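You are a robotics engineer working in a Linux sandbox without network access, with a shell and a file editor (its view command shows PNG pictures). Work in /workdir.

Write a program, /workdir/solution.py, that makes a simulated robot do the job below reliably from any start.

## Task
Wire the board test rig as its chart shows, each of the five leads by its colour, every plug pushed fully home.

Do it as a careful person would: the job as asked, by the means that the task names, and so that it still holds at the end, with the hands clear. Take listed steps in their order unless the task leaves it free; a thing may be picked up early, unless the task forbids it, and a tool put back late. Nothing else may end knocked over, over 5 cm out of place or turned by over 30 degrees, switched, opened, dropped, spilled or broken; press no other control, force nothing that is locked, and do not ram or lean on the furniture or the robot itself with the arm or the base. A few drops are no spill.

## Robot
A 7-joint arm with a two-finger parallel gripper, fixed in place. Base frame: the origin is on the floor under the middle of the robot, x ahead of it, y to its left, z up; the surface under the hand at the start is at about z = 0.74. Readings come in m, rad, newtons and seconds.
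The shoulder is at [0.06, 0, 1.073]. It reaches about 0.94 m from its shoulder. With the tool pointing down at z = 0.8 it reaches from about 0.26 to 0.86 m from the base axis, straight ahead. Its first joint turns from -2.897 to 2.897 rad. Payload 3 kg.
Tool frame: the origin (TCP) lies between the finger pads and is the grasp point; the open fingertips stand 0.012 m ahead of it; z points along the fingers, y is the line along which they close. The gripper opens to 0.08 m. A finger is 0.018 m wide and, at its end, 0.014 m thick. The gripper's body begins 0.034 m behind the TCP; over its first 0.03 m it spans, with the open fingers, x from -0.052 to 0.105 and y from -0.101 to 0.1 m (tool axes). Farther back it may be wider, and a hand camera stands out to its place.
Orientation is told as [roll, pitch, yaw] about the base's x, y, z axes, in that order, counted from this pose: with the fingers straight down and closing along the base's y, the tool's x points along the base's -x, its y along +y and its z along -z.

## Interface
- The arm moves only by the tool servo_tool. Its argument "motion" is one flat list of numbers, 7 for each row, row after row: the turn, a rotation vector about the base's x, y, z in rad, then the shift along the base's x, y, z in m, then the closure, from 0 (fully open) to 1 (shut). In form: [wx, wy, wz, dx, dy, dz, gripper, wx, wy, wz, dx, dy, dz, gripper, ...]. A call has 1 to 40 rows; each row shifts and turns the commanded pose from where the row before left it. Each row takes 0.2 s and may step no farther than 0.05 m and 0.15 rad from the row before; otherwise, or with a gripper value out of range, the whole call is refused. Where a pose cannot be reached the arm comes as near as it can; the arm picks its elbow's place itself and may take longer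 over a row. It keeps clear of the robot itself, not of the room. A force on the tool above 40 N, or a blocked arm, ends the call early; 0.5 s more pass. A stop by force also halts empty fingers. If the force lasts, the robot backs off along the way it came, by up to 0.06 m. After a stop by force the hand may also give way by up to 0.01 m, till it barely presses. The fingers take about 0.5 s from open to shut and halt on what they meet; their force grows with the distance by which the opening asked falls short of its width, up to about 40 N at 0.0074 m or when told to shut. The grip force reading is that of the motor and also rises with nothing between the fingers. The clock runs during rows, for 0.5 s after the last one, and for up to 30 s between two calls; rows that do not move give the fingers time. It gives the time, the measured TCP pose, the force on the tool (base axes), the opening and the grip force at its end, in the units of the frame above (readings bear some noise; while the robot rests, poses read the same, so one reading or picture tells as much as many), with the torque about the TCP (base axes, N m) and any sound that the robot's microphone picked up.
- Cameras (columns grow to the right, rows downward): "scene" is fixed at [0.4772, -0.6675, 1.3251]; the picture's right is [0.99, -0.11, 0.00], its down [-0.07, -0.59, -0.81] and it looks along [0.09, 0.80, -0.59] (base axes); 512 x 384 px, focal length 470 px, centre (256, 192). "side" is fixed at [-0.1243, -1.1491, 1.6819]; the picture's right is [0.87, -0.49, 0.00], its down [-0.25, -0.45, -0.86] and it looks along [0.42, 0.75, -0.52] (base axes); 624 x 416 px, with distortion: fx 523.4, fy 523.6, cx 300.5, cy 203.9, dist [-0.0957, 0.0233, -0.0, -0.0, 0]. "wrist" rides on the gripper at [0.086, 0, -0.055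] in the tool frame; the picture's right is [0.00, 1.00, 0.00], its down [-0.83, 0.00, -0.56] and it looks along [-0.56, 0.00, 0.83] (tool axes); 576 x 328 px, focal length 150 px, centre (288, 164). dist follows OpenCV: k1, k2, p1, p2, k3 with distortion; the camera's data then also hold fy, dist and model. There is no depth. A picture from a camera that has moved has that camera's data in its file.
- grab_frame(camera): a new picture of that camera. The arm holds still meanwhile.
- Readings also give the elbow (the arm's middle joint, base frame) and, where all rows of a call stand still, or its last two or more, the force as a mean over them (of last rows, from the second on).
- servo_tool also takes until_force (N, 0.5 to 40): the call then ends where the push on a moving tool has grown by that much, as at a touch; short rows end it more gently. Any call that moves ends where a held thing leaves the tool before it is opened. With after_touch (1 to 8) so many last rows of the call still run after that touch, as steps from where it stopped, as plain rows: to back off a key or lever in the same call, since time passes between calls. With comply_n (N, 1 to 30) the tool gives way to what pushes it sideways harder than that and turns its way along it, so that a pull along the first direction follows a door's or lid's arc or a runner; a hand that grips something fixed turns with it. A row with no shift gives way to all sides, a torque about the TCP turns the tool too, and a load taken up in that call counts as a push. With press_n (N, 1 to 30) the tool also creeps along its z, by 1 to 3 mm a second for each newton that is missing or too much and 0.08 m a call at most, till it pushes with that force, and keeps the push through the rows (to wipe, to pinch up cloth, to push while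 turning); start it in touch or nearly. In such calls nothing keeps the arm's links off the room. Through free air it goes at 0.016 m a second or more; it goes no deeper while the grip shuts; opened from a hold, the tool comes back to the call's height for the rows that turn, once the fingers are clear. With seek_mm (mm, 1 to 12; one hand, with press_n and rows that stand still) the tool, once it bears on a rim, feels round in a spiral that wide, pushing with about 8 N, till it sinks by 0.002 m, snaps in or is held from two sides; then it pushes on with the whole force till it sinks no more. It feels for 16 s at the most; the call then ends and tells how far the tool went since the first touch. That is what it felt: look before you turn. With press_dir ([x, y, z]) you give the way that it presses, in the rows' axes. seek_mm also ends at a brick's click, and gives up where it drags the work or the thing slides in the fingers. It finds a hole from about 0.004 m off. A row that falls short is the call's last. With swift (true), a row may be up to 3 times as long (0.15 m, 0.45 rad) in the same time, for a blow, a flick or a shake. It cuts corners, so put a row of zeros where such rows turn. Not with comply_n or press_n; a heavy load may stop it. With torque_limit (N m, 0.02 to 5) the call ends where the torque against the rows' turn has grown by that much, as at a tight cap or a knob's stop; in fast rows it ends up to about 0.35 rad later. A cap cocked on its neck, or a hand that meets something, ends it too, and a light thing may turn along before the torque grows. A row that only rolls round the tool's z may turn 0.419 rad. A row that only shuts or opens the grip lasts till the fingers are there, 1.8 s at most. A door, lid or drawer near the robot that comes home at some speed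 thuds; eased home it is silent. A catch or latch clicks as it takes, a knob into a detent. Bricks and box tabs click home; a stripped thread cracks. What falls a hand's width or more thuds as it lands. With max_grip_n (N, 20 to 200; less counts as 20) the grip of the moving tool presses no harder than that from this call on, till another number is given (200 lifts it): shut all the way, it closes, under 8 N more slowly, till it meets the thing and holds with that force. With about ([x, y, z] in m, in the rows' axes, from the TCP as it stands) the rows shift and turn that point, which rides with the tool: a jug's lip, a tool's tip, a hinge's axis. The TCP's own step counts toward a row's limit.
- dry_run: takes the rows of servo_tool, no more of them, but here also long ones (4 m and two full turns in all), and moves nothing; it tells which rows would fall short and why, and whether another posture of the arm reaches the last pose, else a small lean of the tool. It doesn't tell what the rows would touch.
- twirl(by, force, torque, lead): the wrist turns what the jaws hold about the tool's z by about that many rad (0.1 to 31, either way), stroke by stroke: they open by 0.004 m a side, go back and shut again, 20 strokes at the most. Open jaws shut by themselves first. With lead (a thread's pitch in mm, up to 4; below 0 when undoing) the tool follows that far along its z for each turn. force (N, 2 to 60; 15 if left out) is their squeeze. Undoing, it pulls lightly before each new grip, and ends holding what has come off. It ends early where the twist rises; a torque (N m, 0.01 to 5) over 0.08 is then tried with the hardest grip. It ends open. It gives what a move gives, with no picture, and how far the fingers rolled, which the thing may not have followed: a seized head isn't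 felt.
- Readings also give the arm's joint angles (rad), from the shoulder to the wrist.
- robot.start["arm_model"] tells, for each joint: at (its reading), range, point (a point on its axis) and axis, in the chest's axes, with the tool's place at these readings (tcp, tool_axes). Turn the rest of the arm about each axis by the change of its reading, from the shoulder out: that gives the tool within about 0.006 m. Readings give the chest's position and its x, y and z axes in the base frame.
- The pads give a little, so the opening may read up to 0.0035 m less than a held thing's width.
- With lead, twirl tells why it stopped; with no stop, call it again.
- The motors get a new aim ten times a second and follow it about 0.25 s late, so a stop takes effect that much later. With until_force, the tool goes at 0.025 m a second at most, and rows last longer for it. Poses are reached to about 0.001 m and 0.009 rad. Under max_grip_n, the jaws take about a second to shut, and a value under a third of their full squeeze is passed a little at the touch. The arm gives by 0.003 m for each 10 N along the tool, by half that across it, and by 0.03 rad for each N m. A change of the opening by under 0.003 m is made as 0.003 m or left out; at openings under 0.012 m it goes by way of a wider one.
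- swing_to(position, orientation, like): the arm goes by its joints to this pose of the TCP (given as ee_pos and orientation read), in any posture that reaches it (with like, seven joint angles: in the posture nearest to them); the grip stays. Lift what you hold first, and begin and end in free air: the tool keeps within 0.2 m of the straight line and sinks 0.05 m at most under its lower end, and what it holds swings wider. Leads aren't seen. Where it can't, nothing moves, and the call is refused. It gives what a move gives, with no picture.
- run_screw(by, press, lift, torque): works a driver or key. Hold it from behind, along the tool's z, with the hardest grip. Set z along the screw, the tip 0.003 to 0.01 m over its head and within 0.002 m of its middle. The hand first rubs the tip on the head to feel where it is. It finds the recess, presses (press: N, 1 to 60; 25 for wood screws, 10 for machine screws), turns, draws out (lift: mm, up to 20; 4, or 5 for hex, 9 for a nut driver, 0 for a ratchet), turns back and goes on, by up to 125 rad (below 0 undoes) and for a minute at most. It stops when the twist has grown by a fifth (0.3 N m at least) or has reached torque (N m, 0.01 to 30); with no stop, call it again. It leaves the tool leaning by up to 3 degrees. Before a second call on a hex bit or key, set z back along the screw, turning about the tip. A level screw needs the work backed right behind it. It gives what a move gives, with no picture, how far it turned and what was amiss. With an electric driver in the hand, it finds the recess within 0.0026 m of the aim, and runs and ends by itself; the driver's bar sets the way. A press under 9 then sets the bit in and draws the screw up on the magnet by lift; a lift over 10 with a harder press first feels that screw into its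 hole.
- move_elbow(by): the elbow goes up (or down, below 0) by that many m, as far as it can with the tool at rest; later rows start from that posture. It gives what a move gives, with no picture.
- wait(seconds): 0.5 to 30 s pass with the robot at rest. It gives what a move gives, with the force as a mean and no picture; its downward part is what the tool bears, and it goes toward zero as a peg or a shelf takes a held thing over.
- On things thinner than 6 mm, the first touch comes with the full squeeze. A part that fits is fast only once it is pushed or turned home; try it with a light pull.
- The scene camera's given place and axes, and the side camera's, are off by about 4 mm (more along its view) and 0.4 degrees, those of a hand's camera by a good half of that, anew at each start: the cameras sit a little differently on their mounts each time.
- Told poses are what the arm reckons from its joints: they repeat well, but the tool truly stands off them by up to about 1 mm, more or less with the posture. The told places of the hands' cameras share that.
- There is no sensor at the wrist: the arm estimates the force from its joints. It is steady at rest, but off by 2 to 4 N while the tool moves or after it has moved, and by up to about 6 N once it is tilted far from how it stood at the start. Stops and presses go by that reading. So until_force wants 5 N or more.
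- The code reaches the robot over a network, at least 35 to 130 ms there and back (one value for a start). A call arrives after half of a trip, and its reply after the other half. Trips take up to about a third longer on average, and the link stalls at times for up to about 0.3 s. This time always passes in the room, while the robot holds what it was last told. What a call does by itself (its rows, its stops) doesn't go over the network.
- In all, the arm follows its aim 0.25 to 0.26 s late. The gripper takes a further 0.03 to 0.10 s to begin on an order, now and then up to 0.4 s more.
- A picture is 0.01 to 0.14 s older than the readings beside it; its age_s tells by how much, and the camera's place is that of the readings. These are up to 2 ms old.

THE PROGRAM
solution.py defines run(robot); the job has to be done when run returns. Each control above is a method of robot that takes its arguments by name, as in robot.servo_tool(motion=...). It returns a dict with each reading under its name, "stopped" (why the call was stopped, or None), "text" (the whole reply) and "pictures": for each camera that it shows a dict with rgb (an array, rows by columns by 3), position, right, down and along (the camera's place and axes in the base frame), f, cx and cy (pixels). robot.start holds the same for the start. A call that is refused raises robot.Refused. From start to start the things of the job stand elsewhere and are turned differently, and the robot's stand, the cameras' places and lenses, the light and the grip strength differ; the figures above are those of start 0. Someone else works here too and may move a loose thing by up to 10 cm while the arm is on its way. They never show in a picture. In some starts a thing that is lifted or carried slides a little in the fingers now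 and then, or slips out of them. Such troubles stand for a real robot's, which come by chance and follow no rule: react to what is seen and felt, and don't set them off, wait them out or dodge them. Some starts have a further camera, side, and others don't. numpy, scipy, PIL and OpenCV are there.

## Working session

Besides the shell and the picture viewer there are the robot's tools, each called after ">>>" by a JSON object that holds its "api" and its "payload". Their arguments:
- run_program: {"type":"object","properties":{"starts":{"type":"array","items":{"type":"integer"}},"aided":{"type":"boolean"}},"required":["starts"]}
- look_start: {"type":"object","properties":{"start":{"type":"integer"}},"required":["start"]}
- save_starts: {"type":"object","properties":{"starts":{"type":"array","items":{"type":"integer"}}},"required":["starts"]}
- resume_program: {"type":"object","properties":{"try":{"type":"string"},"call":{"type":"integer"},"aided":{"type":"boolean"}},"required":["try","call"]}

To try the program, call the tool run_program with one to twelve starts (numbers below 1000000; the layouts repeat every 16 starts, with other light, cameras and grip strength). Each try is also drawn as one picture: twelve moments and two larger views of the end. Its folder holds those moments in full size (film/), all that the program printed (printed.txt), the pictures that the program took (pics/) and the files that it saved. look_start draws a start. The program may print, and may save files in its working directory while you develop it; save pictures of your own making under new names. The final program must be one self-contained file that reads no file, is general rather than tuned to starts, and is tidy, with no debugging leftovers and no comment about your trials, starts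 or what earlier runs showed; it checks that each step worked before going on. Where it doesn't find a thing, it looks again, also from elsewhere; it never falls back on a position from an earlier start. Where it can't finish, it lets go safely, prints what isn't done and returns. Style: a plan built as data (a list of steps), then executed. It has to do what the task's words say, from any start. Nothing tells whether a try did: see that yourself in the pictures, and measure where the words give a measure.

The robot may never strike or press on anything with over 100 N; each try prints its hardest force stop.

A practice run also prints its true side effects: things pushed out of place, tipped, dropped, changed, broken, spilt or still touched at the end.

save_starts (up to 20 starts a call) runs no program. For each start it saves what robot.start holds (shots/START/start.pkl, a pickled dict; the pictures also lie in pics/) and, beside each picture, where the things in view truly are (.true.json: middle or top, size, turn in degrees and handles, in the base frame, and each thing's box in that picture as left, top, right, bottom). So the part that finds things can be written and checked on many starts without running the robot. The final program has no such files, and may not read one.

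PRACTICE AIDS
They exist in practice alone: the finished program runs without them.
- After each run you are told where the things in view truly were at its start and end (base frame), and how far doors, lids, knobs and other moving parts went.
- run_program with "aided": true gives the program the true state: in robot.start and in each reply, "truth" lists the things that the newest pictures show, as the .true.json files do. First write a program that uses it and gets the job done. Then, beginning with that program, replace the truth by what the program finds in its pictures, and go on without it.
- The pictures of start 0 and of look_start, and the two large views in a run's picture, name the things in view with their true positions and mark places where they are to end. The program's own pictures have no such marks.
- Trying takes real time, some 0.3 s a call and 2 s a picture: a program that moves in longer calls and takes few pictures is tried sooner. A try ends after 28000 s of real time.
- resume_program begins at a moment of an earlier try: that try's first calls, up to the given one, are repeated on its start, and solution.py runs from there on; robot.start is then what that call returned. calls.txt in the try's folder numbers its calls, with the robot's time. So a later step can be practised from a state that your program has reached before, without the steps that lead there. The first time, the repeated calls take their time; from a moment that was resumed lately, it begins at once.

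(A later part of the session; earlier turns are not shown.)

```bash
cd /workdir && cat src/c_room.py src/d_arm.py src/e_survey.py
```

```text
# ---------------------------------------------------------------- keeping clear of things

def block(xs, ys, zs, step=9):
    """Points (m) on the faces of a box whose extents are given in mm."""
    ticks = [np.linspace(low, high, math.ceil(abs(high - low) / step) + 1) for low, high in (xs, ys, zs)]
    grid = np.stack(np.meshgrid(*ticks, indexing="ij"), -1)
    skin = np.ones(grid.shape[:3], bool)
    skin[1:-1, 1:-1, 1:-1] = False
    return grid[skin] * MM


def rings(*sections):
    """Points (m) on circles round the tool's z, given as (z, radius) in mm."""
    return np.array([heading(angle) * radius + UP * z for z, radius in sections
                     for angle in np.radians(np.arange(0, 360, 15))]) * MM


CAMERA_BODY = CAMERA_PLACE + block((-16, 16), (-14, 14), (-25, 1)) @ CAMERA_AXES
HAND_BODY = np.concatenate([
    block((-20, 20), (-102, 102), (-34, -55), 11), block((-31, 31), (-102, 102), (-58, -100), 16),
    block((-52, -30), (-16, 16), (-45, -81)), CAMERA_BODY,
    block((0, 88), (-30, 30), (-108, -150), 20) @ turn(UP * rad(135)),
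    rings((-105, 46), (-125, 46), (-150, 70), (-180, 95), (-215, 100), (-260, 100))])
FINGER = np.concatenate([block((-9, 9), (0, 14), (12, -6), 6), block((-10, 10), (8, 27), (-20, -34))])


def finger_points(opening):
    finger = FINGER + (0.0, opening / 2, 0.0)
    return np.concatenate([finger, finger * (1, -1, 1)])


def cargo_points(hold, kind):
    """Points of a held plug in the tool's axes."""
    level = Pose(np.zeros(3), 0.0)
    plug = hold.plug_at(level, kind)
    return np.array([plug.point(ahead) for ahead in np.linspace(-kind.body[0], kind.pin[0], 6)]) @ level.axes


@dataclass(frozen=True)
class Box:
    origin: np.ndarray
    axes: np.ndarray
    low: np.ndarray
    high: np.ndarray

    @classmethod
    def on(cls, placement, low, high):
        return cls(placement.foot, placement.axes, np.array(low) * MM, np.array(high) * MM)

    @classmethod
    def around(cls, plug):
        length, width, height = plug.kind.body
        return cls(plug.shoulder, plug.axes, -np.array([length + 0.012, width / 2, height / 2]),
                   np.array([0.0, width / 2, height / 2]))

    def distance(self, points):
        local = (points - self.origin) @ self.axes
        beyond = np.maximum(self.low - local, local - self.high)
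        return np.linalg.norm(np.maximum(beyond, 0.0), axis=-1) + np.minimum(beyond.max(axis=-1), 0.0)

    def is_hit(self, place, rays, margin):
        """Which of the rays from place pass through the box."""
        start, inverse = (place - self.origin) @ self.axes, 1 / (rays @ self.axes + 1e-9)
        first, second = (self.low - margin - start) * inverse, (self.high + margin - start) * inverse
        return np.maximum(np.minimum(first, second).max(axis=-1), 0.0) < np.maximum(first, second).min(axis=-1)


class Room:
    """The bench, the instruments and the plugs that are already in their sockets."""

    def __init__(self, placements):
        self.placements = placements
        self.row = placements["meter"]
        self.table = float(np.mean([placement.foot[2] for placement in placements.values()]))
        self.seated = {}
        self.fixtures = [Box.on(self.row, *CHART_BOX)]
        for name, placement in placements.items():
            depth, width, height = INSTRUMENTS[name].size
            case = (0, -width / 2, 0), (depth, width / 2, height)
            self.fixtures += [Box.on(placement, *extent) for extent in (case,) + INSTRUMENTS[name].juts]

    def seat(self, end, swivel=0.0):
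        """The pose of a plug that is home in this socket. One that stands upright may be swivelled."""
        placement, socket = self.placements[end[0]], INSTRUMENTS[end[0]].sockets[end[1]]
        yaw, dip = (placement.yaw + math.pi + swivel, math.pi / 2) if socket.on_top else (placement.yaw, 0.0)
        return Plug(PLUG_KINDS[socket.kind], placement.point(socket.place), yaw, dip)

    def gap(self, points):
        """How near the points come to anything but the bench."""
        boxes = self.fixtures + [Box.around(plug) for plug in self.seated.values()]
        return min(box.distance(points).min() for box in boxes)

    def clearance(self, pose, opening, cargo=None):
        """How near the hand, and what it holds, comes to anything. The fingers may go down to the bench."""
        parts = [HAND_BODY, finger_points(opening)] + ([] if cargo is None else [cargo])
        points = pose.point + np.concatenate(parts) @ pose.axes.T
        return min(self.gap(points), points[:len(HAND_BODY), 2].min() - self.table)

    def way_clear(self, poses, opening, cargo, margin):
        return all(self.clearance(pose, opening, cargo) >= margin
                   for start, end in zip(poses, poses[1:]) for pose in between(start, end, 0.015, 0.15))

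    def routes(self, start, goal, opening, floor, cargo=None):
        """Clear ways up, across and down to goal that cross at least floor over the bench.

        The first rises and sinks upright; the later ones slant toward the robot, where the arm reaches higher.
        """
        ends = min(self.clearance(start, opening, cargo), self.clearance(goal, opening, cargo))
        margin, out = min(0.008, ends - 0.0015), -self.row.axes[:, 0]
        for slant in (0.0, 0.06, 0.15):
            for rise, pull in ((0, 0), (0.02, 0), (0, 0.05), (0.02, 0.05), (0.05, 0), (0.03, 0.1), (0.1, 0), (0.17, 0)):
                height = max(start.point[2], goal.point[2], self.table + floor) + rise
                first, last = (pose.at_height(height).shifted(out * slant) for pose in (start, goal))
                way = [first, first.shifted(out * pull), last.shifted(out * pull), last, goal]
                if self.way_clear([start] + way, opening, cargo, margin):
                    yield way
                    break

# ---------------------------------------------------------------- the arm

FULL_OPENING = 0.08
GIVE = 0.0006


class Trouble(Exception):
    """A step did not work."""


class Arm:
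    """Moves the tool through Poses and keeps the newest readings."""

    def __init__(self, robot):
        self.robot = robot
        self.mount = np.zeros(6)
        self.width = FULL_OPENING
        self.aim = Pose(np.zeros(3), 0.0)
        self.first_joints = [float(angle) for angle in robot.start["joint angles"]]
        self.read(robot.start)
        self.take_measured()

    def read(self, reply):
        self.point = np.array(reply["ee_pos"], float)
        self.axes = Rotation.from_euler("xyz", reply["orientation"]).as_matrix() @ FINGERS_DOWN
        self.force = np.array(reply["force"], float)
        self.opening = reply["opening"]
        self.shoulder_turn = reply["joint angles"][0]
        self.stopped = reply["stopped"]

    @property
    def pose(self):
        """The measured pose."""
        yaw = self.aim.yaw + wrap(bearing(self.axes[:, 1]) - math.pi / 2 - self.aim.yaw)
        fingers = self.axes[:, 2]
        return Pose(self.point, yaw, math.atan2(fingers @ heading(yaw), -fingers[2]))

    @property
    def closure(self):
        return min(1.0, max(0.0, 1 - self.width / FULL_OPENING))

    def take_measured(self):
        """Count the next rows from where the tool is."""
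        self.aim, self.aim_axes = self.pose, self.axes

    def rows(self, poses):
        """The rows that lead from pose to pose."""
        rows, point, axes = [], self.aim.point, self.aim_axes
        for pose in poses:
            rows += [*turn_between(axes, pose.axes), *(pose.point - point), self.closure]
            point, axes = pose.point, pose.axes
        return [float(x) for x in rows]

    def steps(self, poses, step, swing):
        return [pose for start, end in zip((self.aim, *poses), poses) for pose in between(start, end, step, swing)]

    def can_reach(self, *poses):
        """Whether the arm can follow this way from where it is."""
        try:
            reply = self.robot.dry_run(motion=self.rows(self.steps(poses, 0.4, 1.2)))
        except self.robot.Refused:
            return False
        return "fall short" not in reply["text"]

    def square_up(self):
        """Turn out any sideways lean that the tool has taken on."""
        lean = turn_between(self.aim_axes, self.aim.axes)
        if np.linalg.norm(lean) > 0.03:
            count = math.ceil(np.linalg.norm(lean) / 0.1)
            self.robot.servo_tool(motion=[float(x) for x in (*lean / count, 0, 0, 0, self.closure)] * count)
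            self.aim_axes = self.aim.axes

    def move(self, *poses, step=0.03, swing=0.11, **options):
        """Go through the poses. Gives False if the arm stopped or fell short on the way."""
        self.square_up()
        way = self.steps(poses, step, swing)
        for first in range(0, len(way), 40):
            batch = way[first:first + 40]
            self.read(self.robot.servo_tool(motion=self.rows(batch), **options))
            self.aim, self.aim_axes = batch[-1], batch[-1].axes
            if self.stopped or self.is_off_aim():
                if not self.stopped: print('    [short]', (self.point - self.aim.point) * 1000, self.force, self.robot.last['joint angles'], self.robot.last['text'][:150])  # dev
                self.take_measured()
                return False
        return True

    def is_off_aim(self):
        return (np.linalg.norm(self.point - self.aim.point) > 0.005 + GIVE * np.linalg.norm(self.force)
                or np.linalg.norm(turn_between(self.axes, self.aim_axes)) > 0.08)

    def go(self, *poses, **options):
        if not self.move(*poses, **options):
            raise Trouble(self.stopped or "the arm fell short of its goal")

    def settle(self, goal):
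        """Bring the measured pose to the goal."""
        self.go(goal, step=0.008, swing=0.05)
        for _ in range(3):
            if np.linalg.norm(self.point - goal.point) < 0.0004:
                break
            self.take_measured()
            self.go(goal)
        self.take_measured()

    def nudge(self, shift):
        """Shift the aim a little, however far the tool lags behind it."""
        aim = self.aim.shifted(shift)
        self.read(self.robot.servo_tool(motion=self.rows([aim])))
        self.aim, self.aim_axes = aim, aim.axes
        if self.stopped:
            self.take_measured()

    def ease_off(self, load):
        """Take this load (N) off the tool and leave it where it is."""
        point, lag = self.point, self.aim.point - self.point
        self.nudge(-lag * min(1.0, (0.001 + GIVE * max(load, 0.0)) / (np.linalg.norm(lag) + 1e-9)))
        self.aim = replace(self.aim, point=point)

    def grip(self, width):
        self.width = width
        self.move(self.aim, self.aim, self.aim)

    def is_holding(self):
        return self.width == 0 and self.opening > 0.001

    def is_wound_up(self):
        """Whether the shoulder has turned far from where the hand is."""
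        return abs(self.shoulder_turn - bearing(self.point)) > 1.1

    def unwind(self):
        """Keep the tool's pose, but take the posture nearest to the one in which the arm began."""
        orientation = Rotation.from_matrix(self.aim.axes @ FINGERS_DOWN).as_euler("xyz")
        try:
            self.read(self.robot.swing_to(position=self.aim.point.tolist(), orientation=orientation.tolist(),
                                          like=self.first_joints))
        except self.robot.Refused:
            return
        self.take_measured()

    def look(self):
        self.move(self.aim)
        picture = self.robot.grab_frame(camera="wrist")["pictures"]["wrist"]
        return View(picture, self.mount, self.opening)


# ---------------------------------------------------------------- finding the rig

def find_way(arm, room, goal, opening, floor, cargo=None, before=(), after=()):
    """A clear way to goal that the arm can follow, with these poses before and after it; or None."""
    ways = room.routes(before[-1] if before else arm.aim, goal, opening, floor, cargo)
    return next((way for way in ways if arm.can_reach(*before, *way, *after)), None)


def look_at(arm, room, target, yaw, slant, distance, floor=0.0):
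    """A view of target, or None. It is taken from farther off or lower down where the hand has no room or reach."""
    for lower in (0.0, rad(18)):
        poses = (looking_at(target, yaw, slant + lower, distance + farther) for farther in span(0.0, 0.12, 0.01))
        pose = next((pose for pose in poses if room.clearance(pose, arm.width) > 0.012), None)
        way = pose and find_way(arm, room, pose, arm.width, floor)
        if way:
            arm.go(*way)
            return arm.look()
    return None


def row_from(meter):
    return {name: Placement(meter.point((*model.row_place, 0)), meter.yaw) for name, model in INSTRUMENTS.items()}


def match_from_above(arm, name, guess, reach, turns):
    pose = looking_at(guess.point((30, 0, 30)), guess.yaw, rad(28), 0.3)
    if not arm.can_reach(pose):
        return 0.0, guess
    arm.go(pose)
    return match_top(arm.look(), INSTRUMENTS[name], guess, reach, turns, 1.5)


def find_row(arm):
    """Rough placements of all instruments, from the meter and the tester as seen from above."""
    for azimuth in (0.35, 0.0, 0.7, -0.35):
        arm.go(Pose(heading(azimuth) * 0.6 + UP * 1.08, azimuth, rad(-15)))
        guess = Placement(heading(azimuth) * 0.65 + UP * TABLE_Z, azimuth)
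        score, meter = match_top(arm.look(), INSTRUMENTS["meter"], guess, 500, range(-70, 71, 5), 3.0)
        if score < 0.35:
            continue
        score, meter = match_from_above(arm, "meter", meter, 40, range(-8, 9))
        if score < 0.5:
            continue
        score, tester = match_from_above(arm, "tester", row_from(meter)["tester"], 21, (0,))
        found, usual = tester.foot - meter.foot, np.array(INSTRUMENTS["tester"].row_place) * MM
        yaw = wrap(bearing(found) - bearing(usual))
        agrees = abs(np.linalg.norm(found) - np.linalg.norm(usual)) < 0.006 and abs(wrap(yaw - meter.yaw)) < rad(2.5)
        return row_from(Placement(meter.foot, yaw) if score > 0.25 and agrees else meter)
    raise Trouble("the rig was not found")


def socket_views(names, sides):
    """For each face that takes plugs: its instrument, its sockets' middle (mm), and a side and slant to see it from."""
    for name in names:
        model = INSTRUMENTS[name]
        for on_top in (True, False):
            places = [socket.place for socket in model.sockets.values() if socket.on_top == on_top]
            slant = 34 if on_top else 62 if model.size[2] > 60 else 50
            angles = [(side, slant) for side in sides] + ([(150, 0), (0, 55)] if on_top else [])
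            for side, slant in angles if places else ():
                yield name, np.mean(places, axis=0), rad(side), rad(slant)


def survey(arm):
    """Measure every instrument by its sockets, and with them the camera's mount."""
    room, views = Room(find_row(arm)), []
    wanted = list(INSTRUMENTS)
    for sides in ((-22, 22), (0, -35, 35), (-10, 10)):
        for name, middle, side, slant in socket_views(wanted, sides):
            placement = room.placements[name]
            views.append(look_at(arm, room, placement.point(middle), placement.yaw + side, slant, 0.135))
        placements = room.placements
        for reach in (9, 3):
            placements, arm.mount, counts = adjust([view for view in views if view], placements, arm.mount, reach)
        room = Room(placements)
        wanted = [name for name, count in counts.items() if count < 4]
        if not wanted:
            return room
    raise Trouble("the sockets of these were not found: " + ", ".join(wanted))
```

```bash
cd /workdir && cat src/f_plugs.py src/g_eyes.py
```

```text
# ---------------------------------------------------------------- seeing plugs

WORK_AREA = Box(np.zeros(3), np.eye(3), np.array([-0.40, -0.62, -0.002]), np.array([0.16, 0.42, 0.0]))
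EDGE_BLUR = 0.55
SHADOW = 0.2
STRIDE = 0.005


def all_but(lead):
    return [other for other in CHART.values() if other != lead]


def chroma(rgb):
    """Hue and saturation as one complex number."""
    red, green, blue = np.moveaxis(np.asarray(rgb, np.float32), -1, 0)
    return ((red - green) + 1j * (green - blue)) / (np.maximum(np.maximum(red, green), blue) + 15)


class Picture:
    """A view with what is known of the room: where it shows the bench, and how each lead's colour stands out."""

    def __init__(self, view, room):
        self.view = view
        rows, columns = view.room.shape
        pixels = np.stack(np.meshgrid(np.arange(0.5, columns, 2), np.arange(0.5, rows, 2)), -1)
        rays = view.ray(pixels)

        def full_size(mask):
            return cv2.resize(mask.astype(np.uint8), (columns, rows), interpolation=cv2.INTER_NEAREST) > 0

        hits = [box.is_hit(view.place, rays, 0.003) for box in room.fixtures]
        area = replace(WORK_AREA, origin=room.row.foot, axes=room.row.axes).is_hit(view.place, rays, 0.0)
        self.off_chart = full_size(area & ~hits[0]) & (view.room > 0)
        self.bench = full_size(area & ~np.any(hits, axis=0)) & (view.room > 0)
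        self.chroma = chroma(cv2.GaussianBlur(view.rgb, (0, 0), 0.4))
        self.light = view.rgb.mean(axis=2)
        self.likenesses = {}

    @cached_property
    def bench_light(self):
        """How bright the bare bench would be at each pixel."""
        shown = self.bench & (np.abs(self.chroma) < 0.15)
        light = self.light
        for band in (0.45, 0.2, 0.12):
            weight = shown.astype(np.float32)
            sums = sum(share * cv2.GaussianBlur(np.dstack([light * weight, weight])[::2, ::2], (0, 0), blur)
                       for share, blur in ((1.0, 6), (0.01, 20)))
            level = cv2.resize((sums[..., 0] + 1e-5 * GREY[0]) / (sums[..., 1] + 1e-5), light.shape[::-1])
            shown &= np.abs(light / level - 1) < band
        return level

    def likeness(self, lead):
        """For each pixel how much it looks like the lead (0 to 1), and whether that can be told there."""
        if lead.name not in self.likenesses:
            plain = np.clip((0.3 - np.abs(self.chroma)) / 0.15, 0, 1)
            if lead.colour == DARK:
                level = 0.9 * self.bench_light
                found = (level - self.light) / (0.62 * level) * plain, self.bench
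            elif lead.colour == WHITE:
                level = self.bench_light
                rise = np.clip(self.view.brightest - level, 0.14 * level, 0.45 * level)
                found = (self.light - level) / rise * plain, self.bench
            else:
                share = self.chroma / chroma(lead.colour)
                found = share.real * np.clip((0.45 - np.abs(np.angle(share))) / 0.15, 0, 1), self.off_chart
            self.likenesses[lead.name] = np.clip(found[0], 0, 1.1).astype(np.float32), found[1]
        return self.likenesses[lead.name]

    def any_of(self, leads):
        """For each pixel how much it looks like one of the leads, and not merely like a shadow."""
        leads = tuple(leads)
        if leads not in self.likenesses:
            self.likenesses[leads] = np.max([np.multiply(*self.likeness(lead)) - SHADOW * (lead.colour == DARK)
                                             for lead in leads], axis=0).astype(np.float32)
        return self.likenesses[leads]


def sweep(pictures, lead, points):
    """How much the points look like the lead in all the pictures that show them; 0 if fewer than two do."""
    total, least, count = 0.0, 1.0, 0
    for picture in pictures:
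        likeness, known = picture.likeness(lead)
        shown = picture.view.sample(known.astype(np.float32), points) > 0.7
        value = picture.view.sample(likeness, points)
        total, least, count = total + value * shown, np.minimum(least, np.where(shown, value, 1.0)), count + shown
    return np.where(count >= 2, (total / np.maximum(count, 1) + least) / 2, 0.0).astype(np.float32)


def bar_filter(angle, cell):
    """A filter that answers to a plug's body lying at that angle from the rows' axis, and not to a cable."""
    rows, columns = np.meshgrid(*[span(-18, 18, cell)] * 2, indexing="ij")
    along = np.abs(rows * math.cos(angle) + columns * math.sin(angle))
    across = np.abs(columns * math.cos(angle) - rows * math.sin(angle))
    core, edges, flanks = across < 2.5, (across >= 2.5) & (across < 6), (across > 9) & (across < 13)
    parts = [(part & (along < 11)).astype(np.float32) for part in (core, edges, flanks)]
    return sum(weight * part / part.sum() for weight, part in zip((0.2, 0.8, -0.5), parts))


def thick_spots(pictures, lead, room, count=5):
    """The likeliest places of the lead's plugs, each as (middle, bearing of its length)."""
    cell, angles = 2.0, np.radians(np.arange(0, 180, 15))
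    rows, columns = (span(low / MM, high / MM, cell) * MM for low, high in zip(WORK_AREA.low[:2], WORK_AREA.high[:2]))
    back, left, _ = room.row.axes.T
    filters = [bar_filter(angle, cell) for angle in angles]
    spots = []
    for height in (0.007, 0.017, 0.028, 0.04, 0.052, 0.065, 0.08):
        points = plane(room.row.foot + UP * height, back, left, rows, columns)
        image = sweep(pictures, lead, points)
        answers = np.array([cv2.filter2D(image, -1, kernel) for kernel in filters])
        best = answers.max(axis=0)
        peaks = (best > 0.25) & (best == ndimage.maximum_filter(best, 9))
        spots += zip(best[peaks], points[peaks], room.row.yaw + angles[answers[:, peaks].argmax(axis=0)])
    kept = []
    for _, middle, yaw in sorted(spots, key=lambda spot: -spot[0]):
        if all(np.linalg.norm((middle - other) * (1, 1, 0.5)) > 0.018 for other, _ in kept):
            kept.append((middle, yaw))
    return kept[:count]


def soft_quads(pixels, quads):
    """How much each of the convex quadrangles covers each pixel, with blurred edges."""
    sides = np.roll(quads, -1, axis=1) - quads
    normals = sides[..., ::-1] * (-1, 1) / (np.linalg.norm(sides, axis=-1, keepdims=True) + 1e-9)
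    normals *= np.sign(np.einsum("qd,qd->q", quads[:, 2] - quads[:, 0], normals[:, 0]) + 1e-12)[:, None, None]
    inside = normals @ pixels.T - np.einsum("qsd,qsd->qs", normals, quads)[..., None]
    steps = 0.5 + 0.5 * np.tanh(inside / (2 * EDGE_BLUR))
    return np.maximum(steps[:, :2] + steps[:, 2:] - 1, 0).prod(axis=1)


def plug_parts(plug, view, pixels):
    """How much the body's three visible faces, the cable's end and the pin cover each pixel, and the faces' normals."""
    length, width, height = plug.kind.body
    half, middle = np.array([length, width, height]) / 2, np.array([-length / 2, 0.0, 0.0])
    eye = (view.place - plug.shoulder) @ plug.axes
    facing = np.diag(np.where(eye > middle, 1.0, -1.0))
    ring = np.array([(-1, -1), (-1, 1), (1, 1), (1, -1)])
    quads = [middle + (facing[k] + ring @ np.eye(3)[[k - 1, k - 2]]) * half for k in range(3)]
    shown = [abs(eye[k] - middle[k]) > half[k] for k in range(3)]
    across = unit([0.0, eye[2], -eye[1]])
    pin = np.abs(across[1:]) @ plug.kind.pin[1:] / 2 if plug.kind.name != "banana" else plug.kind.pin[1] / 2
    for (near, wide), (far, narrow) in (((-length, 0.003), (-length - 0.008, 0.0025)),
                                        ((-length - 0.008, 0.0019), (-length - 0.02, 0.0019)),
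                                        ((0.0, pin), (plug.kind.pin[0], pin))):
        quads.append([across * radius + (x, 0, 0)
                      for x, radius in ((near, -wide), (near, wide), (far, narrow), (far, -narrow))])
    cover = soft_quads(pixels, view.project(plug.shoulder + np.array(quads) @ plug.axes.T))
    faces = cover[:3] * np.array(shown)[:, None]
    free = np.maximum(1 - faces.sum(axis=0), 0)
    return np.vstack([faces, (cover[3] + cover[4]) * free, cover[5] * free]), facing @ plug.axes.T


class Evidence:
    """The pixels round a plug in some pictures, and how well a pose of the plug explains them."""

    def __init__(self, pictures, lead, plug, radius=0.014, reach=0.021, anywhere=False):
        self.lead, self.patches = lead, []
        for picture in pictures:
            view = picture.view
            likeness, known = picture.likeness(lead)
            known = view.room > 0 if anywhere else known
            mask = np.zeros(known.shape, np.uint8)
            for point in (plug.middle + plug.axes[:, 0] * ahead for ahead in np.linspace(-reach, reach, 8)):
                depth = (point - view.place) @ view.axes[2]
                if depth > 0.03:
                    centre = tuple(int(x) for x in view.project(point).round())
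                    cv2.circle(mask, centre, math.ceil(radius * view.focal / depth), 1, -1)
            hidden = picture.any_of(other for other in all_but(lead) if other.colour not in (DARK, WHITE)) > 0.6
            rows, columns = np.nonzero(mask & known & ~hidden)
            if len(rows) > 0.3 * mask.sum() > 0:
                self.patches.append((view, np.stack([columns, rows], -1).astype(float), likeness[rows, columns]))

    def misses(self, plug):
        """What is left of each pixel when every part of the plug is given the shade that suits it best."""
        left = []
        for view, pixels, values in self.patches:
            parts, normals = plug_parts(plug, view, pixels)
            if self.lead.colour == WHITE:
                usual = np.array([*np.clip(normals[:, 2] * 1.2, 0.0, 0.9), 0.6, 0.3, 0.0])
                firmness = np.array([3.0, 3.0, 3.0, 10.0, 1.0, 30.0])
            else:
                usual, firmness = np.array([0.95, 0.95, 0.95, 0.9, 0.0, 0.0]), np.array([30.0, 30, 30, 60, 20, 30])
            parts = np.vstack([parts, 1 - parts.sum(axis=0)])
            shades = np.linalg.solve(parts @ parts.T + np.diag(firmness), parts @ values + firmness * usual)
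            left += [values - shades @ parts, np.sqrt(firmness) * (shades - usual)]
        return np.concatenate(left)

    def score(self, plug):
        """The share of the pictures' variation that this pose explains."""
        total = sum(((values - values.mean()) ** 2).sum() for _, _, values in self.patches)
        return 1 - (self.misses(plug) ** 2).sum() / max(total, 1.0) if self.patches else -1.0

    def fit(self, make, start, leeway):
        """The best plug make(x) for numbers x near start; leeway tells how far each may stray."""
        def residuals(x):
            return np.concatenate([self.misses(make(start + x * leeway)), 0.5 * x])

        if not self.patches:
            return make(start)
        found = least_squares(residuals, np.zeros(len(start)), loss="soft_l1", f_scale=0.25, max_nfev=25,
                              ftol=1e-4, xtol=1e-3)
        return make(start + found.x * leeway)


def fit_free(evidence, plug):
    """The pose near this one that explains the evidence best."""
    return evidence.fit(lambda x: Plug.about(plug.kind, x[:3], *x[3:]),
                        np.array([*plug.middle, plug.yaw, plug.dip, plug.roll]), np.array([0.01] * 3 + [0.4] * 3))


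def fit_lying(evidence, plug, table):
    """The same for a plug that lies flat on the bench."""
    height = table + plug.kind.body[2] / 2
    return evidence.fit(lambda x: Plug.about(plug.kind, (x[0], x[1], height), x[2]),
                        np.array([*plug.middle[:2], plug.yaw]), np.array([0.01, 0.01, 0.4]))


def read_plug(evidence, guesses, table):
    """The best fit from any of the guesses, flat on the bench if that serves as well."""
    free = max((fit_free(evidence, guess) for guess in guesses), key=evidence.score)
    lying = max((fit_lying(evidence, replace(free, kind=kind), table) for kind in {guess.kind for guess in guesses}),
                key=evidence.score)
    plug = lying if evidence.score(lying) > evidence.score(free) - 0.025 else free
    alike = 4 if plug.kind.name == "banana" else 2
    return replace(plug, roll=wrap(alike * plug.roll) / alike)


def sureness(pictures, lead, plug):
    """How well a plug explains the pixels round it, or those close beside it where other things lie near."""
    close = Evidence(pictures, lead, plug, plug.kind.body[1] / 2 + 0.0045, 0.013)
    return max(Evidence(pictures, lead, plug).score(plug), close.score(plug))


def identify(pictures, lead, guess, kinds, table):
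    """The best reading of a guessed plug, of any of the kinds and either way round."""
    plug = fit_free(Evidence(pictures, lead, guess, 0.017), guess)
    for _ in range(3):
        guesses = [Plug.about(kind, plug.middle, *angles) for kind in kinds
                   for angles in ((plug.yaw, plug.dip), (plug.yaw + math.pi, -plug.dip))]
        plug = read_plug(Evidence(pictures, lead, plug), guesses, table)
        if np.linalg.norm(plug.middle - guesses[0].middle) < 0.003:
            break
    return plug


def looks_home(pictures, lead, seat):
    """Whether the clearest of the pictures shows the plug's rear end where it is when the plug is home."""
    out = -seat.axes[:, 0]
    views = [Evidence([picture], lead, seat.shifted(out * 0.011), 0.01, 0.012, anywhere=True) for picture in pictures]
    score, stands_out = max(((evidence.score(seat.shifted(out * by)), by)
                             for evidence in views for by in span(-0.003, 0.012, 0.0005)), default=(0.0, 0.0))
    print(f'    look {lead.name} n{len(views)} {score:.2f} out {stands_out * 1000:.1f}')  # dev
    return score > 0.5 and stands_out < 0.0023


def trace_cable(pictures, lead, part, length, table):
    """Follow the cable in 3-D from the rear of a plug. Gives points a STRIDE apart."""
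    bends = np.array(list(itertools.product((-0.3, -0.15, 0.0, 0.15, 0.3), repeat=2)))
    steps = np.column_stack([np.ones(len(bends)), bends])
    steps *= STRIDE / np.linalg.norm(steps, axis=1, keepdims=True)
    rear = -part.kind.body[0]
    paths, scores = np.array([[part.point(rear + STRIDE), part.point(rear)]]), np.zeros(1)
    for _ in range(round(length / STRIDE)):
        ahead = paths[:, -1] - paths[:, -2]
        left = np.cross(UP + (0.01, 0.0, 0.0), ahead)
        frame = np.stack([ahead, left, np.cross(ahead, left)], 1)
        points = paths[:, -1:] + steps @ (frame / np.linalg.norm(frame, axis=-1, keepdims=True))
        points[..., 2] = np.maximum(points[..., 2], table + CABLE.body[2] / 2)
        totals = (scores[:, None] + sweep(pictures, lead, points) - 0.8 * (bends ** 2).sum(axis=1)).ravel()
        points, order = points.reshape(-1, 3), np.argsort(-totals)
        _, distinct = np.unique((points[order] / 0.0015).round(), axis=0, return_index=True)
        kept = order[np.sort(distinct)[:200]]
        paths, scores = np.concatenate([paths[kept // len(bends)], points[kept, None]], 1), totals[kept]
    return paths[0, 1:]


def cable_pieces(pictures, lead, path):
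    """The well-seen, fairly level pieces of a traced cable, each as (how far along it lies, piece)."""
    seen = sweep(pictures, lead, path[None])[0]
    backs = {k: unit(path[k - 2] - path[k + 2]) for k in range(3, len(path) - 2) if seen[k - 2:k + 3].min() > 0.25}
    return [(k * STRIDE, Plug.about(CABLE, path[k], bearing(back))) for k, back in backs.items() if abs(back[2]) < 0.7]


def covered_length(pictures, lead, plug, path):
    """How far behind the plug's shoulder another lead last lies across it or its cable's end; 0 if none does."""
    corners = np.vstack([plug.shoulder, path])
    lengths = np.concatenate([[0.0], plug.kind.body[0] + STRIDE * np.arange(len(path))])
    marks = span(0.002, 0.13, MM)
    points = np.stack([np.interp(marks, lengths, axis) for axis in corners.T], -1)[None]
    lasts = []
    for picture in pictures:
        own = picture.view.sample(picture.likeness(lead)[0], points)[0]
        other = picture.view.sample(picture.any_of(all_but(lead)), points)[0]
        lasts.append(marks[(other > 0.55) & (own < 0.45)].max(initial=0.0))
    return float(np.median(lasts))


# ---------------------------------------------------------------- looking over the bench

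OVERVIEWS = (
    [((-80, left, 0), 0, 22) for left in (-390, -230, -70, 90)],
    [((depth, left, 0), side, 25) for left, side in ((-420, 40), (-220, -30), (-20, 30), (200, -30))
     for depth in (-20, -230)])
SURE, LIKELY, FAINT = 0.66, 0.45, 0.3


@dataclass(frozen=True)
class Sighting:
    """A plug, or a piece of cable that lies behind (m) its plug, with the pictures that show it and how surely.

    Covered tells how much of the lead's end (m) would have to be drawn out from under another lead.
    A piece with a skew is given as it will lie once the closing fingers have turned it by that much.
    """
    lead: Lead
    part: Plug
    pictures: list = ()
    score: float = 0.0
    behind: float = 0.0
    covered: float = 0.0
    skew: float = 0.0

    @property
    def jaws(self):
        """How far the fingers have to be open to go round the part."""
        return max(self.part.kind.body[1] + 0.009, 0.016) + 0.015 * abs(self.skew)


class Eyes:
    """Finds plugs with the wrist camera, and remembers the newest pictures of the bench."""

    def __init__(self, arm, room):
        self.arm, self.room = arm, room
        self.wide = []

    def pictures(self, sights, distance, floor):
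        """Pictures of (target, side, slant) in turn, as far as the arm can take them."""
        self.arm.width = FULL_OPENING
        views = [look_at(self.arm, self.room, target, self.room.row.yaw + rad(side), rad(slant), distance, floor)
                 for target, side, slant in sights]
        return [Picture(view, self.room) for view in views if view]

    def look_closely(self, target):
        near = self.pictures([(target, -45, 30), (target, 0, 8), (target, 45, 30)], 0.2, 0.12)
        return near if len(near) > 1 else near + self.wide

    def is_loose(self, plug):
        """Whether this is neither a plug in its socket nor a socket's coloured ring."""
        sockets = [self.room.seat((name, socket)) for name, model in INSTRUMENTS.items() for socket in model.sockets]
        return (all(np.linalg.norm(plug.middle - seat.middle) > 0.014 for seat in self.room.seated.values())
                and all(np.linalg.norm(plug.middle - seat.shoulder) > 0.011 for seat in sockets))

    def read(self, pictures, lead, guess, kinds):
        plug = identify(pictures, lead, guess, kinds, self.room.table)
        return Sighting(lead, plug, pictures, sureness(pictures, lead, plug))

    def distinct(self, sightings, least):
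        """The sightings that may be loose plugs, the surest first and each plug once."""
        kept = []
        for seen in sorted(sightings, key=lambda seen: -seen.score):
            if seen.score > least and self.is_loose(seen.part) and all(
                    np.linalg.norm(seen.part.middle - other.part.middle) > 0.009 for other in kept):
                kept.append(seen)
        return kept

    def overview(self, lead, kind, sights, least):
        """Take new pictures of the whole bench. Gives the likeliest of the lead's plugs in them."""
        sights = [(self.room.row.point(place), side, slant) for place, side, slant in sights]
        if np.linalg.norm(sights[0][0] - self.arm.point) > np.linalg.norm(sights[-1][0] - self.arm.point):
            sights.reverse()
        pictures = self.pictures(sights, 0.28, 0.19)
        if len(pictures) < 2:
            raise Trouble("there is no way to look over the bench")
        self.wide = pictures
        sightings = [self.read(self.wide, lead, Plug.about(kind, middle, yaw), [kind])
                     for middle, yaw in thick_spots(self.wide, lead, self.room)]
        return [seen.part for seen in self.distinct(sightings, least)[:4]]

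    def find(self, lead):
        """The lead's loose plugs, the nearest to the rig first. If none is seen for sure, the likeliest."""
        self.arm.robot.tag = 'find ' + lead.name  # dev
        kinds = [self.room.seat(end).kind for end in lead.ends if end not in self.room.seated]
        found, sure, least = [], [], FAINT if len(kinds) == 2 else LIKELY
        for sights in OVERVIEWS:
            guesses = self.overview(lead, kinds[0], sights, least)
            while guesses and len(sure) < len(kinds):
                guesses.sort(key=lambda guess, first=guesses[0]: np.linalg.norm(guess.middle - first.middle) > 0.07)
                group = [guess for guess in guesses[:len(kinds) - len(sure)]
                         if np.linalg.norm(guess.middle - guesses[0].middle) <= 0.07]
                del guesses[:len(group)]
                near = self.look_closely(np.mean([guess.middle for guess in group], axis=0))
                found += [self.read(near, lead, guess, set(kinds)) for guess in group]
                for seen in found[-len(group):]: self.arm.robot.note(lead, seen.part, f'find {seen.score:.2f}')  # dev
                sure = self.distinct(found, SURE)
            if sure:
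                break
        plugs = sorted(sure or self.distinct(found, least)[:1], key=lambda seen: self.room.gap(seen.part.middle))
        return [replace(seen, covered=covered_length(seen.pictures, lead, seen.part, self.trace(seen)))
                for seen in plugs]

    def trace(self, seen):
        return trace_cable(seen.pictures + self.wide, seen.lead, seen.part, 0.55 * seen.lead.length, self.room.table)

    def cable_behind(self, seen):
        """Pieces of cable that lead to this plug, to be pinched squarely or askew."""
        return [replace(seen, part=Plug.about(CABLE, piece.middle, piece.yaw + skew), skew=skew,
                        behind=along + seen.part.kind.body[0])
                for along, piece in cable_pieces(seen.pictures + self.wide, seen.lead, self.trace(seen))[::2]
                for skew in np.radians((0, 45, -45))]

    def confirm(self, seen):
        """Look at the plug from just above it. Gives its pose, if it still lies where it was seen."""
        self.arm.robot.tag = 'hover ' + seen.lead.name  # dev
        picture = Picture(self.arm.look(), self.room)
        alone = sureness([picture], seen.lead, seen.part)
        self.arm.robot.note(seen.lead, seen.part, f'hover {alone:.2f}')  # dev
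        if Evidence([picture], seen.lead, seen.part).patches and alone < 0.55 * seen.score:
            raise Trouble("the plug is no longer where it was")
        return read_plug(Evidence([*seen.pictures, picture], seen.lead, seen.part), [seen.part], self.room.table)

    def clutter(self, pictures, points, plug, leads=CHART.values()):
        """Which of the points (a 2-D array) all the pictures show as taken by these leads, this plug aside."""
        least, count = 1.0, 0
        for picture in pictures:
            view = picture.view
            shown = view.sample(picture.bench.astype(np.float32), points) > 0.7
            shown &= ~Box.around(plug).is_hit(view.place, points - view.place, 0.002)
            value = view.sample(picture.any_of(leads), points)
            least, count = np.minimum(least, np.where(shown, value, 1.0)), count + shown
        return (least > 0.45) & (count >= 2)

    def in_fingers_way(self, grasp):
        """How many square millimetres of other leads lie where the fingers would come down and close."""
        plug, pose = grasp.part, grasp.pose
        ahead, left = heading(pose.yaw), pose.axes[:, 1]
        corners = pose.point + np.array([(x, 0, z) for x in (-0.009, 0.009) for z in (0.012, -0.02)]) @ pose.axes.T
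        lowest = corners[corners[:, 2].argmin()]
        lying = Plug.about(CABLE, plug.middle, plug.yaw - grasp.skew) if grasp.skew else plug
        beside = span(plug.kind.body[1] / 2 + 0.003, grasp.jaws / 2 + 0.015, MM)
        area = 0
        for height in (0.002, 0.007, 0.014, 0.024):
            rise = self.room.table + height + 0.003 - lowest[2]
            if rise > 0:
                level = [(corner - pose.point) @ ahead for corner in corners if corner[2] < lowest[2] + rise]
                along = span(min(level) - min(rise, 0.005), max(level) + min(rise, 0.005), MM)
                origin = np.array([*pose.point[:2], self.room.table + height])
                points = plane(origin, ahead, left, along, np.concatenate([-beside, beside]))
                area = max(area, int(self.clutter(grasp.pictures, points, lying).sum()))
        return area

    def is_fenced_in(self, seen):
        """Whether a finished lead hangs between the part and the open bench, where the fingers would hook it."""
        leads = [lead for lead in CHART.values() if all(end in self.room.seated for end in lead.ends)]
        foot = np.array([*seen.part.middle[:2], self.room.table])
        points = plane(foot, -self.room.row.axes[:, 0], UP, span(0.0, 0.14, 0.0015), span(0.02, 0.11, 0.0015))
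        return bool(leads) and self.clutter(seen.pictures, points, seen.part, leads).sum() > 1

    def crowding(self, seen, depths, lefts):
        """For a grid of places (mm, in the row's axes), the share of the bench round them that other leads take."""
        row, cell = self.room.row, 2
        points = plane(row.foot + UP * 0.003, *row.axes.T[:2], span(-400, 0, cell) * MM, span(-600, 400, cell) * MM)
        taken = self.clutter(self.wide, points, seen.part, all_but(seen.lead))
        share = ndimage.gaussian_filter(taken.astype(float), 25 / cell)
        return share[np.ix_((np.array(depths) + 400) // cell, (np.array(lefts) + 600) // cell)]

    def bench_free(self, place, plug):
        """Whether no lead, the given plug aside, lies round this place."""
        points = plane(place.middle * (1, 1, 0) + UP * (self.room.table + 0.003), place.axes[:, 0], place.axes[:, 1],
                       span(-0.026, 0.03, 0.002), span(-0.03, 0.03, 0.002))
        return self.clutter(self.wide, points, plug).sum() < 4

    def doubtful(self, ends):
        """Those of these neighbouring sockets in which the plug is not seen to be home."""
        self.arm.robot.tag = 'check ' + ends[0][0]  # dev
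        upright = self.room.seated[ends[0]].dip > 0
        target = np.mean([self.room.seated[end].middle for end in ends], axis=0)
        doubtful, pictures = ends, []
        for sides in ((-30, 30), (0,)):
            if doubtful:
                pictures += self.pictures([(target, side, 62 if upright else 25) for side in sides], 0.17, 0.15)
                doubtful = [end for end in doubtful if not looks_home(pictures, LEAD_IN[end], self.room.seated[end])]
        return doubtful
```

```bash
cd /workdir && cat pv.py chk.py mkres.py exp.py; cat dev_hook.py; ls runs | tail -12; cat runs/030_start106/printed.txt; python3 pv.py 030_start106 list | head -150 | cut -c1-150 | tail -5
```

```text
# pv.py RUN list [a b] | pv.py RUN cols n...   (pictures of a try of the final build)
import sys,glob,json,cv2,numpy as np,math
run=sys.argv[1]
T={int(l.split()[0]):float(l.split()[1]) for l in open(f'runs/{run}/calls.txt') if l[0].isdigit()}
ks=sorted(int(f.split('/')[-1].split('_')[0]) for f in glob.glob(f'runs/{run}/pics/*_wrist.png'))
if sys.argv[2]=='list':
    a,b=(int(sys.argv[3]),int(sys.argv[4])) if len(sys.argv)>3 else (0,10**9)
    last=None
    for k in ks:
        if a<=k<=b:
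            j=json.load(open(f'runs/{run}/pics/{k:03d}_wrist.json'))
            p=j['position']; r=j['right']
            if last is not None and k-last>12: print()
            print(f"{k}({T.get(k,0):.0f}s z{p[2]:.2f} y{math.degrees(math.atan2(r[1],r[0]))-90:.0f})",end=' '); last=k
else:
    cols=int(sys.argv[2]); ims=[]
    for k in sys.argv[3:]:
        im=cv2.imread(f'runs/{run}/pics/{int(k):03d}_wrist.png')[:290].copy(); cv2.putText(im,k,(3,18),0,0.6,(0,255,0),2); ims.append(im)
    while len(ims)%cols: ims.append(ims[0]*0)
    cv2.imwrite('v/m.png',np.vstack([np.hstack(ims[i:i+cols]) for i in range(0,len(ims),cols)]))
import sys,numpy as np
# usage: chk.py "start: x y z; ..." in the order red,red,yellow,yellow,black,black,white wide,white small,blue wide,blue small (mm)
T={'-':(684,378,766),'+':(684,302,766),'A':(683,219,787),'COM':(683,190,787),'BAT+':(691,78,779),'BAT-':(691,40,779),'USB':(662,-12,753),'OUT':(673,-113,753),'IN':(672,-157,753),'5V':(673,-235,754)}
for arg in sys.argv[1:]:
    name,rest=arg.split(':'); P=np.array([[float(x) for x in p.split()] for p in rest.split(';')])
    lab=[]
    for k,(a,b) in enumerate((('+','A'),('BAT+','COM'),('-','BAT-'))):
        lab+=[a,b] if P[2*k,2]<P[2*k+1,2] else [b,a]
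    lab+=['5V','IN','OUT','USB']
    Q=np.array([T[l] for l in lab],float); best=None
    for yaw in (0,45):
        c,s=np.cos(np.radians(yaw)),np.sin(np.radians(yaw)); R=np.array([[c,-s,0],[s,c,0],[0,0,1]])
        d=P@R-Q; up=Q[:,2]>770; off=np.array([d[up,0].mean(),d[:,1].mean(),0]); d-=off
        if best is None or abs(d).sum()<abs(best).sum(): best=d
    print(name,'out:',' '.join(f"{l} {(d[2] if T[l][2]>770 else -d[0]):.1f}" for l,d in zip(lab,best)),'| max side %.1f'%abs(best[:,1]).max())
# mkres.py RUN : prints code that rebuilds a Wiring with that run's rig (for resume_program experiments)
import sys
from tools import *
pl,mount=L(f'runs/{sys.argv[1]}/rig.pkl')
print("def make_job(robot):\n    robot=_Spy(robot); job=robot.w=Wiring(robot)")
print("    job.room=Room({"+", ".join(f"{n!r}:Placement(np.array({p[0].tolist()}),{float(p[1])})" for n,p in pl.items())+"})")
print(f"    job.arm.mount=np.array({mount.tolist()})")
print("    job.eyes=Eyes(job.arm,job.room); job.planner=Planner(job.arm,job.room,job.eyes)")
print("    _pk.dump(({n:(p.foot,p.yaw) for n,p in job.room.placements.items()},job.arm.mount),open('rig.pkl','wb'))")
print("    return job")
def make_job(robot):
    robot=_Spy(robot); job=robot.w=Wiring(robot)
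    job.room=Room({'supply':Placement(np.array([0.6948815064323167, 0.29011099801812623, 0.73951037101735]),-0.000745470048179774), 'meter':Placement(np.array([0.6659808142371675, 0.13986080655277308, 0.7397010491047079]),-0.0005510699300130359), 'board':Placement(np.array([0.6745751793837086, -0.020129994054396503, 0.7395673640528145]),-0.0034134178313634605), 'tester':Placement(np.array([0.6843444475517685, -0.18534488666892376, 0.7394301024720581]),-0.00110583238601648), 'hub':Placement(np.array([0.6843709223584574, -0.3053524643673787, 0.7393473434310165]),-0.001136956292523069)})
    job.arm.mount=np.array([0.0017558625242598883, -0.002026115798736051, 0.00043377077942148974, -0.0011058676521268976, -0.0011230337427938243, 0.0007035005813703427])
    job.eyes=Eyes(job.arm,job.room); job.planner=Planner(job.arm,job.room,job.eyes)
    _pk.dump(({n:(p.foot,p.yaw) for n,p in job.room.placements.items()},job.arm.mount),open('rig.pkl','wb'))
    return job
def run(robot):
    job=make_job(robot); room=job.room
    for e in LEAD_IN: room.seated[e]=room.seat(e, rad(45) if e[1]=='COM' else 0.0)
    job.strained={('meter','A'),('meter','COM'),('supply','+'),('board','BAT+'),('board','BAT-'),('supply','-'),('tester','OUT')}
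    for step in INSPECTION+[('stand_clear',)]: carry_out(job,step)
    print(sorted(job.verified),'\n.'+' '*2500+'.')

import pickle as _pk, time as _time
np.set_printoptions(precision=4,suppress=True,linewidth=200)
class _Spy:
    def __init__(s,r): s._r=r; s.start=r.start; s.Refused=r.Refused; s.n=0; s.last=r.start; s.truth=r.start.get('truth'); s.tag=''
    def __getattr__(s,k):
        f=getattr(s._r,k)
        def g(**a):
            d=f(**a)
            if k=='grab_frame':
                s.truth=d.get('truth'); P=d['pictures'][a['camera']]
                _pk.dump(dict(P=P,p=s.last['ee_pos'],ori=s.last['orientation'],o=s.last['opening'],q=s.last['joint angles'],truth=s.truth,tag=s.tag,t=s.last['clock']),open(f'v{s.n:03d}.pkl','wb')); s.n+=1
            elif 'ee_pos' in d:
                s.last=d
                if d['stopped'] and ('as much as was asked' not in d['stopped'] or a.get('until_force',0)>7): print('    [stop]',d['clock'],d['stopped'][:60],d['force'],d['ee_pos'])
            return d
        return g

def truth_plugs(truth,lead):
    out=[]
    for t in truth or ():
        if t['name'].startswith(lead.name) and 'plug' in t['name']:
            kind=PLUG_KINDS['banana' if 'banana' in t['name'] else 'wide' if 'wide' in t['name'] else 'small']
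            p=Plug(kind,np.array(t['centre']),rad(t['yaw']+90),rad(90-t['tilt']))
            out.append(p.shifted(p.axes[:,0]*(kind.body[0]+0.008-kind.pin[0])/2))
    return out
def centre(p): return p.point((p.kind.pin[0]-p.kind.body[0]-0.008)/2)
def _note(s,lead,p,txt):
    T=truth_plugs(s.truth,lead); row=s.w.room.row; out=''
    if T:
        t=min(T,key=lambda t:np.linalg.norm(centre(t)-centre(p)))
        out=f"true-est {((centre(t)-centre(p))@p.axes*1000).round(1).tolist()} yaw {math.degrees(wrap(t.yaw-p.yaw)):.0f} dip {math.degrees(t.dip):.0f}{'' if t.kind==p.kind else ' KIND'}"
    print(f"    {txt} {p.kind.name} {((p.middle-row.foot)@row.axes*1000).round().astype(int).tolist()} y{math.degrees(wrap(p.yaw-row.yaw)):.0f} d{math.degrees(p.dip):.0f} r{math.degrees(p.roll):.0f} #{s.n-1}",out)

_Spy.note=_note
028_start90
028_start91
029_start100
029_start101
029_start102
029_start103
029_start104
030_start105
030_start106
030_start107
030_start108
030_start109
Trouble in step ('connect', 'yellow', 1, 0): the plug is no longer where it was
Trouble in step ('connect', 'yellow', 1, 0): the plug did not go in
Trouble in step ('connect', 'yellow', 1, 0): the plug is no longer where it was
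Trouble in step ('connect', 'yellow', 1, 0): the plug is no longer where it was
Trouble in step ('connect', 'yellow', 1, 0): the plug did not go in
All ten plugs are home.
1346(1559s z0.91 y15) 1350(1568s z0.91 y75) 1354(1572s z0.91 y15) 1358(1576s z0.91 y75) 1362(1582s z0.91 y15) 1366(1584s z0.91 y75) 1370(1590s z0.86 y
1469(1720s z0.91 y15) 1473(1728s z0.91 y75) 1477(1731s z0.91 y15) 1481(1735s z0.91 y75) 1485(1740s z0.91 y15) 1489(1743s z0.91 y75) 1493(1746s z0.86 y
1572(1848s z1.00 y45) 1576(1851s z1.00 y45) 1580(1854s z1.00 y45) 1584(1858s z1.00 y45) 1588(1861s z0.92 y-0) 1592(1864s z0.94 y45) 1596(1867s z0.92 y
1797(2072s z1.00 y45) 1801(2075s z1.00 y45) 1806(2080s z1.00 y45) 1810(2083s z1.00 y45) 1814(2087s z0.92 y-0) 1818(2091s z0.95 y45) 1822(2095s z0.92 y
1894(2185s z0.91 y15) 1898(2191s z0.91 y75) 1903(2196s z0.91 y15) 1907(2201s z0.91 y75) 1911(2205s z0.91 y15) 1915(2210s z0.91 y75) 1919(2214s z0.86 y
```

```bash
cd /workdir && ls runs/030_start106; cat runs/030_start108/printed.txt | head -60; head -5 runs/030_start106/calls.txt | cut -c1-250
```

```text
calls.txt
film
film.png
pics
printed.txt
solution.py
Trouble in step ('draw_out', 'black', (-130, -50, 0)): the lead snagged
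Trouble in step ('set_aside', 'black', (-220, 90, 0)): the fingers closed on nothing
Trouble in step ('connect', 'white', 0, 1): the fingers did not get down beside the plug
Trouble in step ('connect', 'white', 0, 1): the fingers did not get down beside the plug
Trouble in step ('connect', 'white', 0, 1): the plug does not stay where it can be taken
Trouble in step ('connect', 'white', 0, 1): the arm fell short of its goal
Trouble in step ('inspect', 'hub'): there is no way to the plug
Trouble in step ('inspect', 'hub'): there is no way to the plug
Trouble in step ('inspect', 'hub'): there is no way to the plug
Trouble in step ('inspect', 'hub'): there is no way to the plug
Trouble in step ('inspect', 'tester'): there is no way to the plug
Trouble in step ('inspect', 'tester'): there is no way to the plug
Trouble in step ('inspect', 'tester'): there is no way to the plug
Trouble in step ('inspect', 'tester'): there is no way to the plug
Trouble in step ('inspect', 'board'): there is no way to the plug
Trouble in step ('inspect', 'board'): there is no way to the plug
Trouble in step ('inspect', 'board'): there is no way to the plug
Trouble in step ('inspect', 'board'): there is no way to the plug
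Trouble in step ('inspect', 'meter'): there is no way to the plug
Trouble in step ('inspect', 'meter'): there is no way to the plug
Trouble in step ('inspect', 'meter'): there is no way to the plug
Trouble in step ('inspect', 'meter'): there is no way to the plug
Trouble in step ('inspect', 'supply'): there is no way to the plug
Trouble in step ('inspect', 'supply'): stopped in row 14: the force on the tool changed by as much as was asked; the commanded pose now lies on the row's line, as far along as the tool got
Trouble in step ('connect', 'black', 0, 1): there is no way to look over the bench
Trouble in step ('connect', 'black', 0, 1): there is no way to look over the bench
Trouble in step ('connect', 'black', 0, 1): there is no way to look over the bench
Trouble in step ('connect', 'black', 0, 1): there is no way to look over the bench
Trouble in step ('inspect', 'hub'): there is no way to the plug
Trouble in step ('inspect', 'hub'): there is no way to the plug
Trouble in step ('inspect', 'hub'): there is no way to the plug
Trouble in step ('inspect', 'hub'): there is no way to the plug
Trouble in step ('inspect', 'tester'): there is no way to the plug
Trouble in step ('inspect', 'tester'): there is no way to the plug
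Trouble in step ('inspect', 'tester'): there is no way to the plug
Trouble in step ('inspect', 'tester'): there is no way to the plug
Trouble in step ('inspect', 'board'): there is no way to the plug
Trouble in step ('inspect', 'board'): there is no way to the plug
Trouble in step ('inspect', 'board'): there is no way to the plug
Trouble in step ('inspect', 'board'): there is no way to the plug
Trouble in step ('inspect', 'meter'): there is no way to the plug
Trouble in step ('inspect', 'meter'): there is no way to the plug
Trouble in step ('inspect', 'meter'): there is no way to the plug
Trouble in step ('inspect', 'meter'): there is no way to the plug
Trouble in step ('draw_out', 'black', (-130, -50, 0)): there is no way to look over the bench
Trouble in step ('draw_out', 'black', (-130, -50, 0)): there is no way to look over the bench
Trouble in step ('draw_out', 'black', (-130, -50, 0)): there is no way to look over the bench
Trouble in step ('draw_out', 'black', (-130, -50, 0)): there is no way to look over the bench
Trouble in step ('set_aside', 'black', (-220, 90, 0)): there is no way to look over the bench
Trouble in step ('set_aside', 'black', (-220, 90, 0)): there is no way to look over the bench
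Trouble in step ('set_aside', 'black', (-220, 90, 0)): there is no way to look over the bench
Trouble in step ('set_aside', 'black', (-220, 90, 0)): there is no way to look over the bench
Trouble in step ('connect', 'white', 0, 1): there is no way to look over the bench
Trouble in step ('connect', 'white', 0, 1): there is no way to look over the bench
Trouble in step ('connect', 'white', 0, 1): there is no way to look over the bench
Trouble in step ('connect', 'white', 0, 1): there is no way to look over the bench
Trouble in step ('inspect', 'hub'): there is no way to the plug
Trouble in step ('inspect', 'hub'): there is no way to the plug
Trouble in step ('inspect', 'hub'): there is no way to the plug
Trouble in step ('inspect', 'hub'): there is no way to the plug
1 4.0 s servo_tool
2 4.7 s servo_tool
3 4.8 s grab_frame
4 5.8 s dry_run
5 9.3 s servo_tool
```

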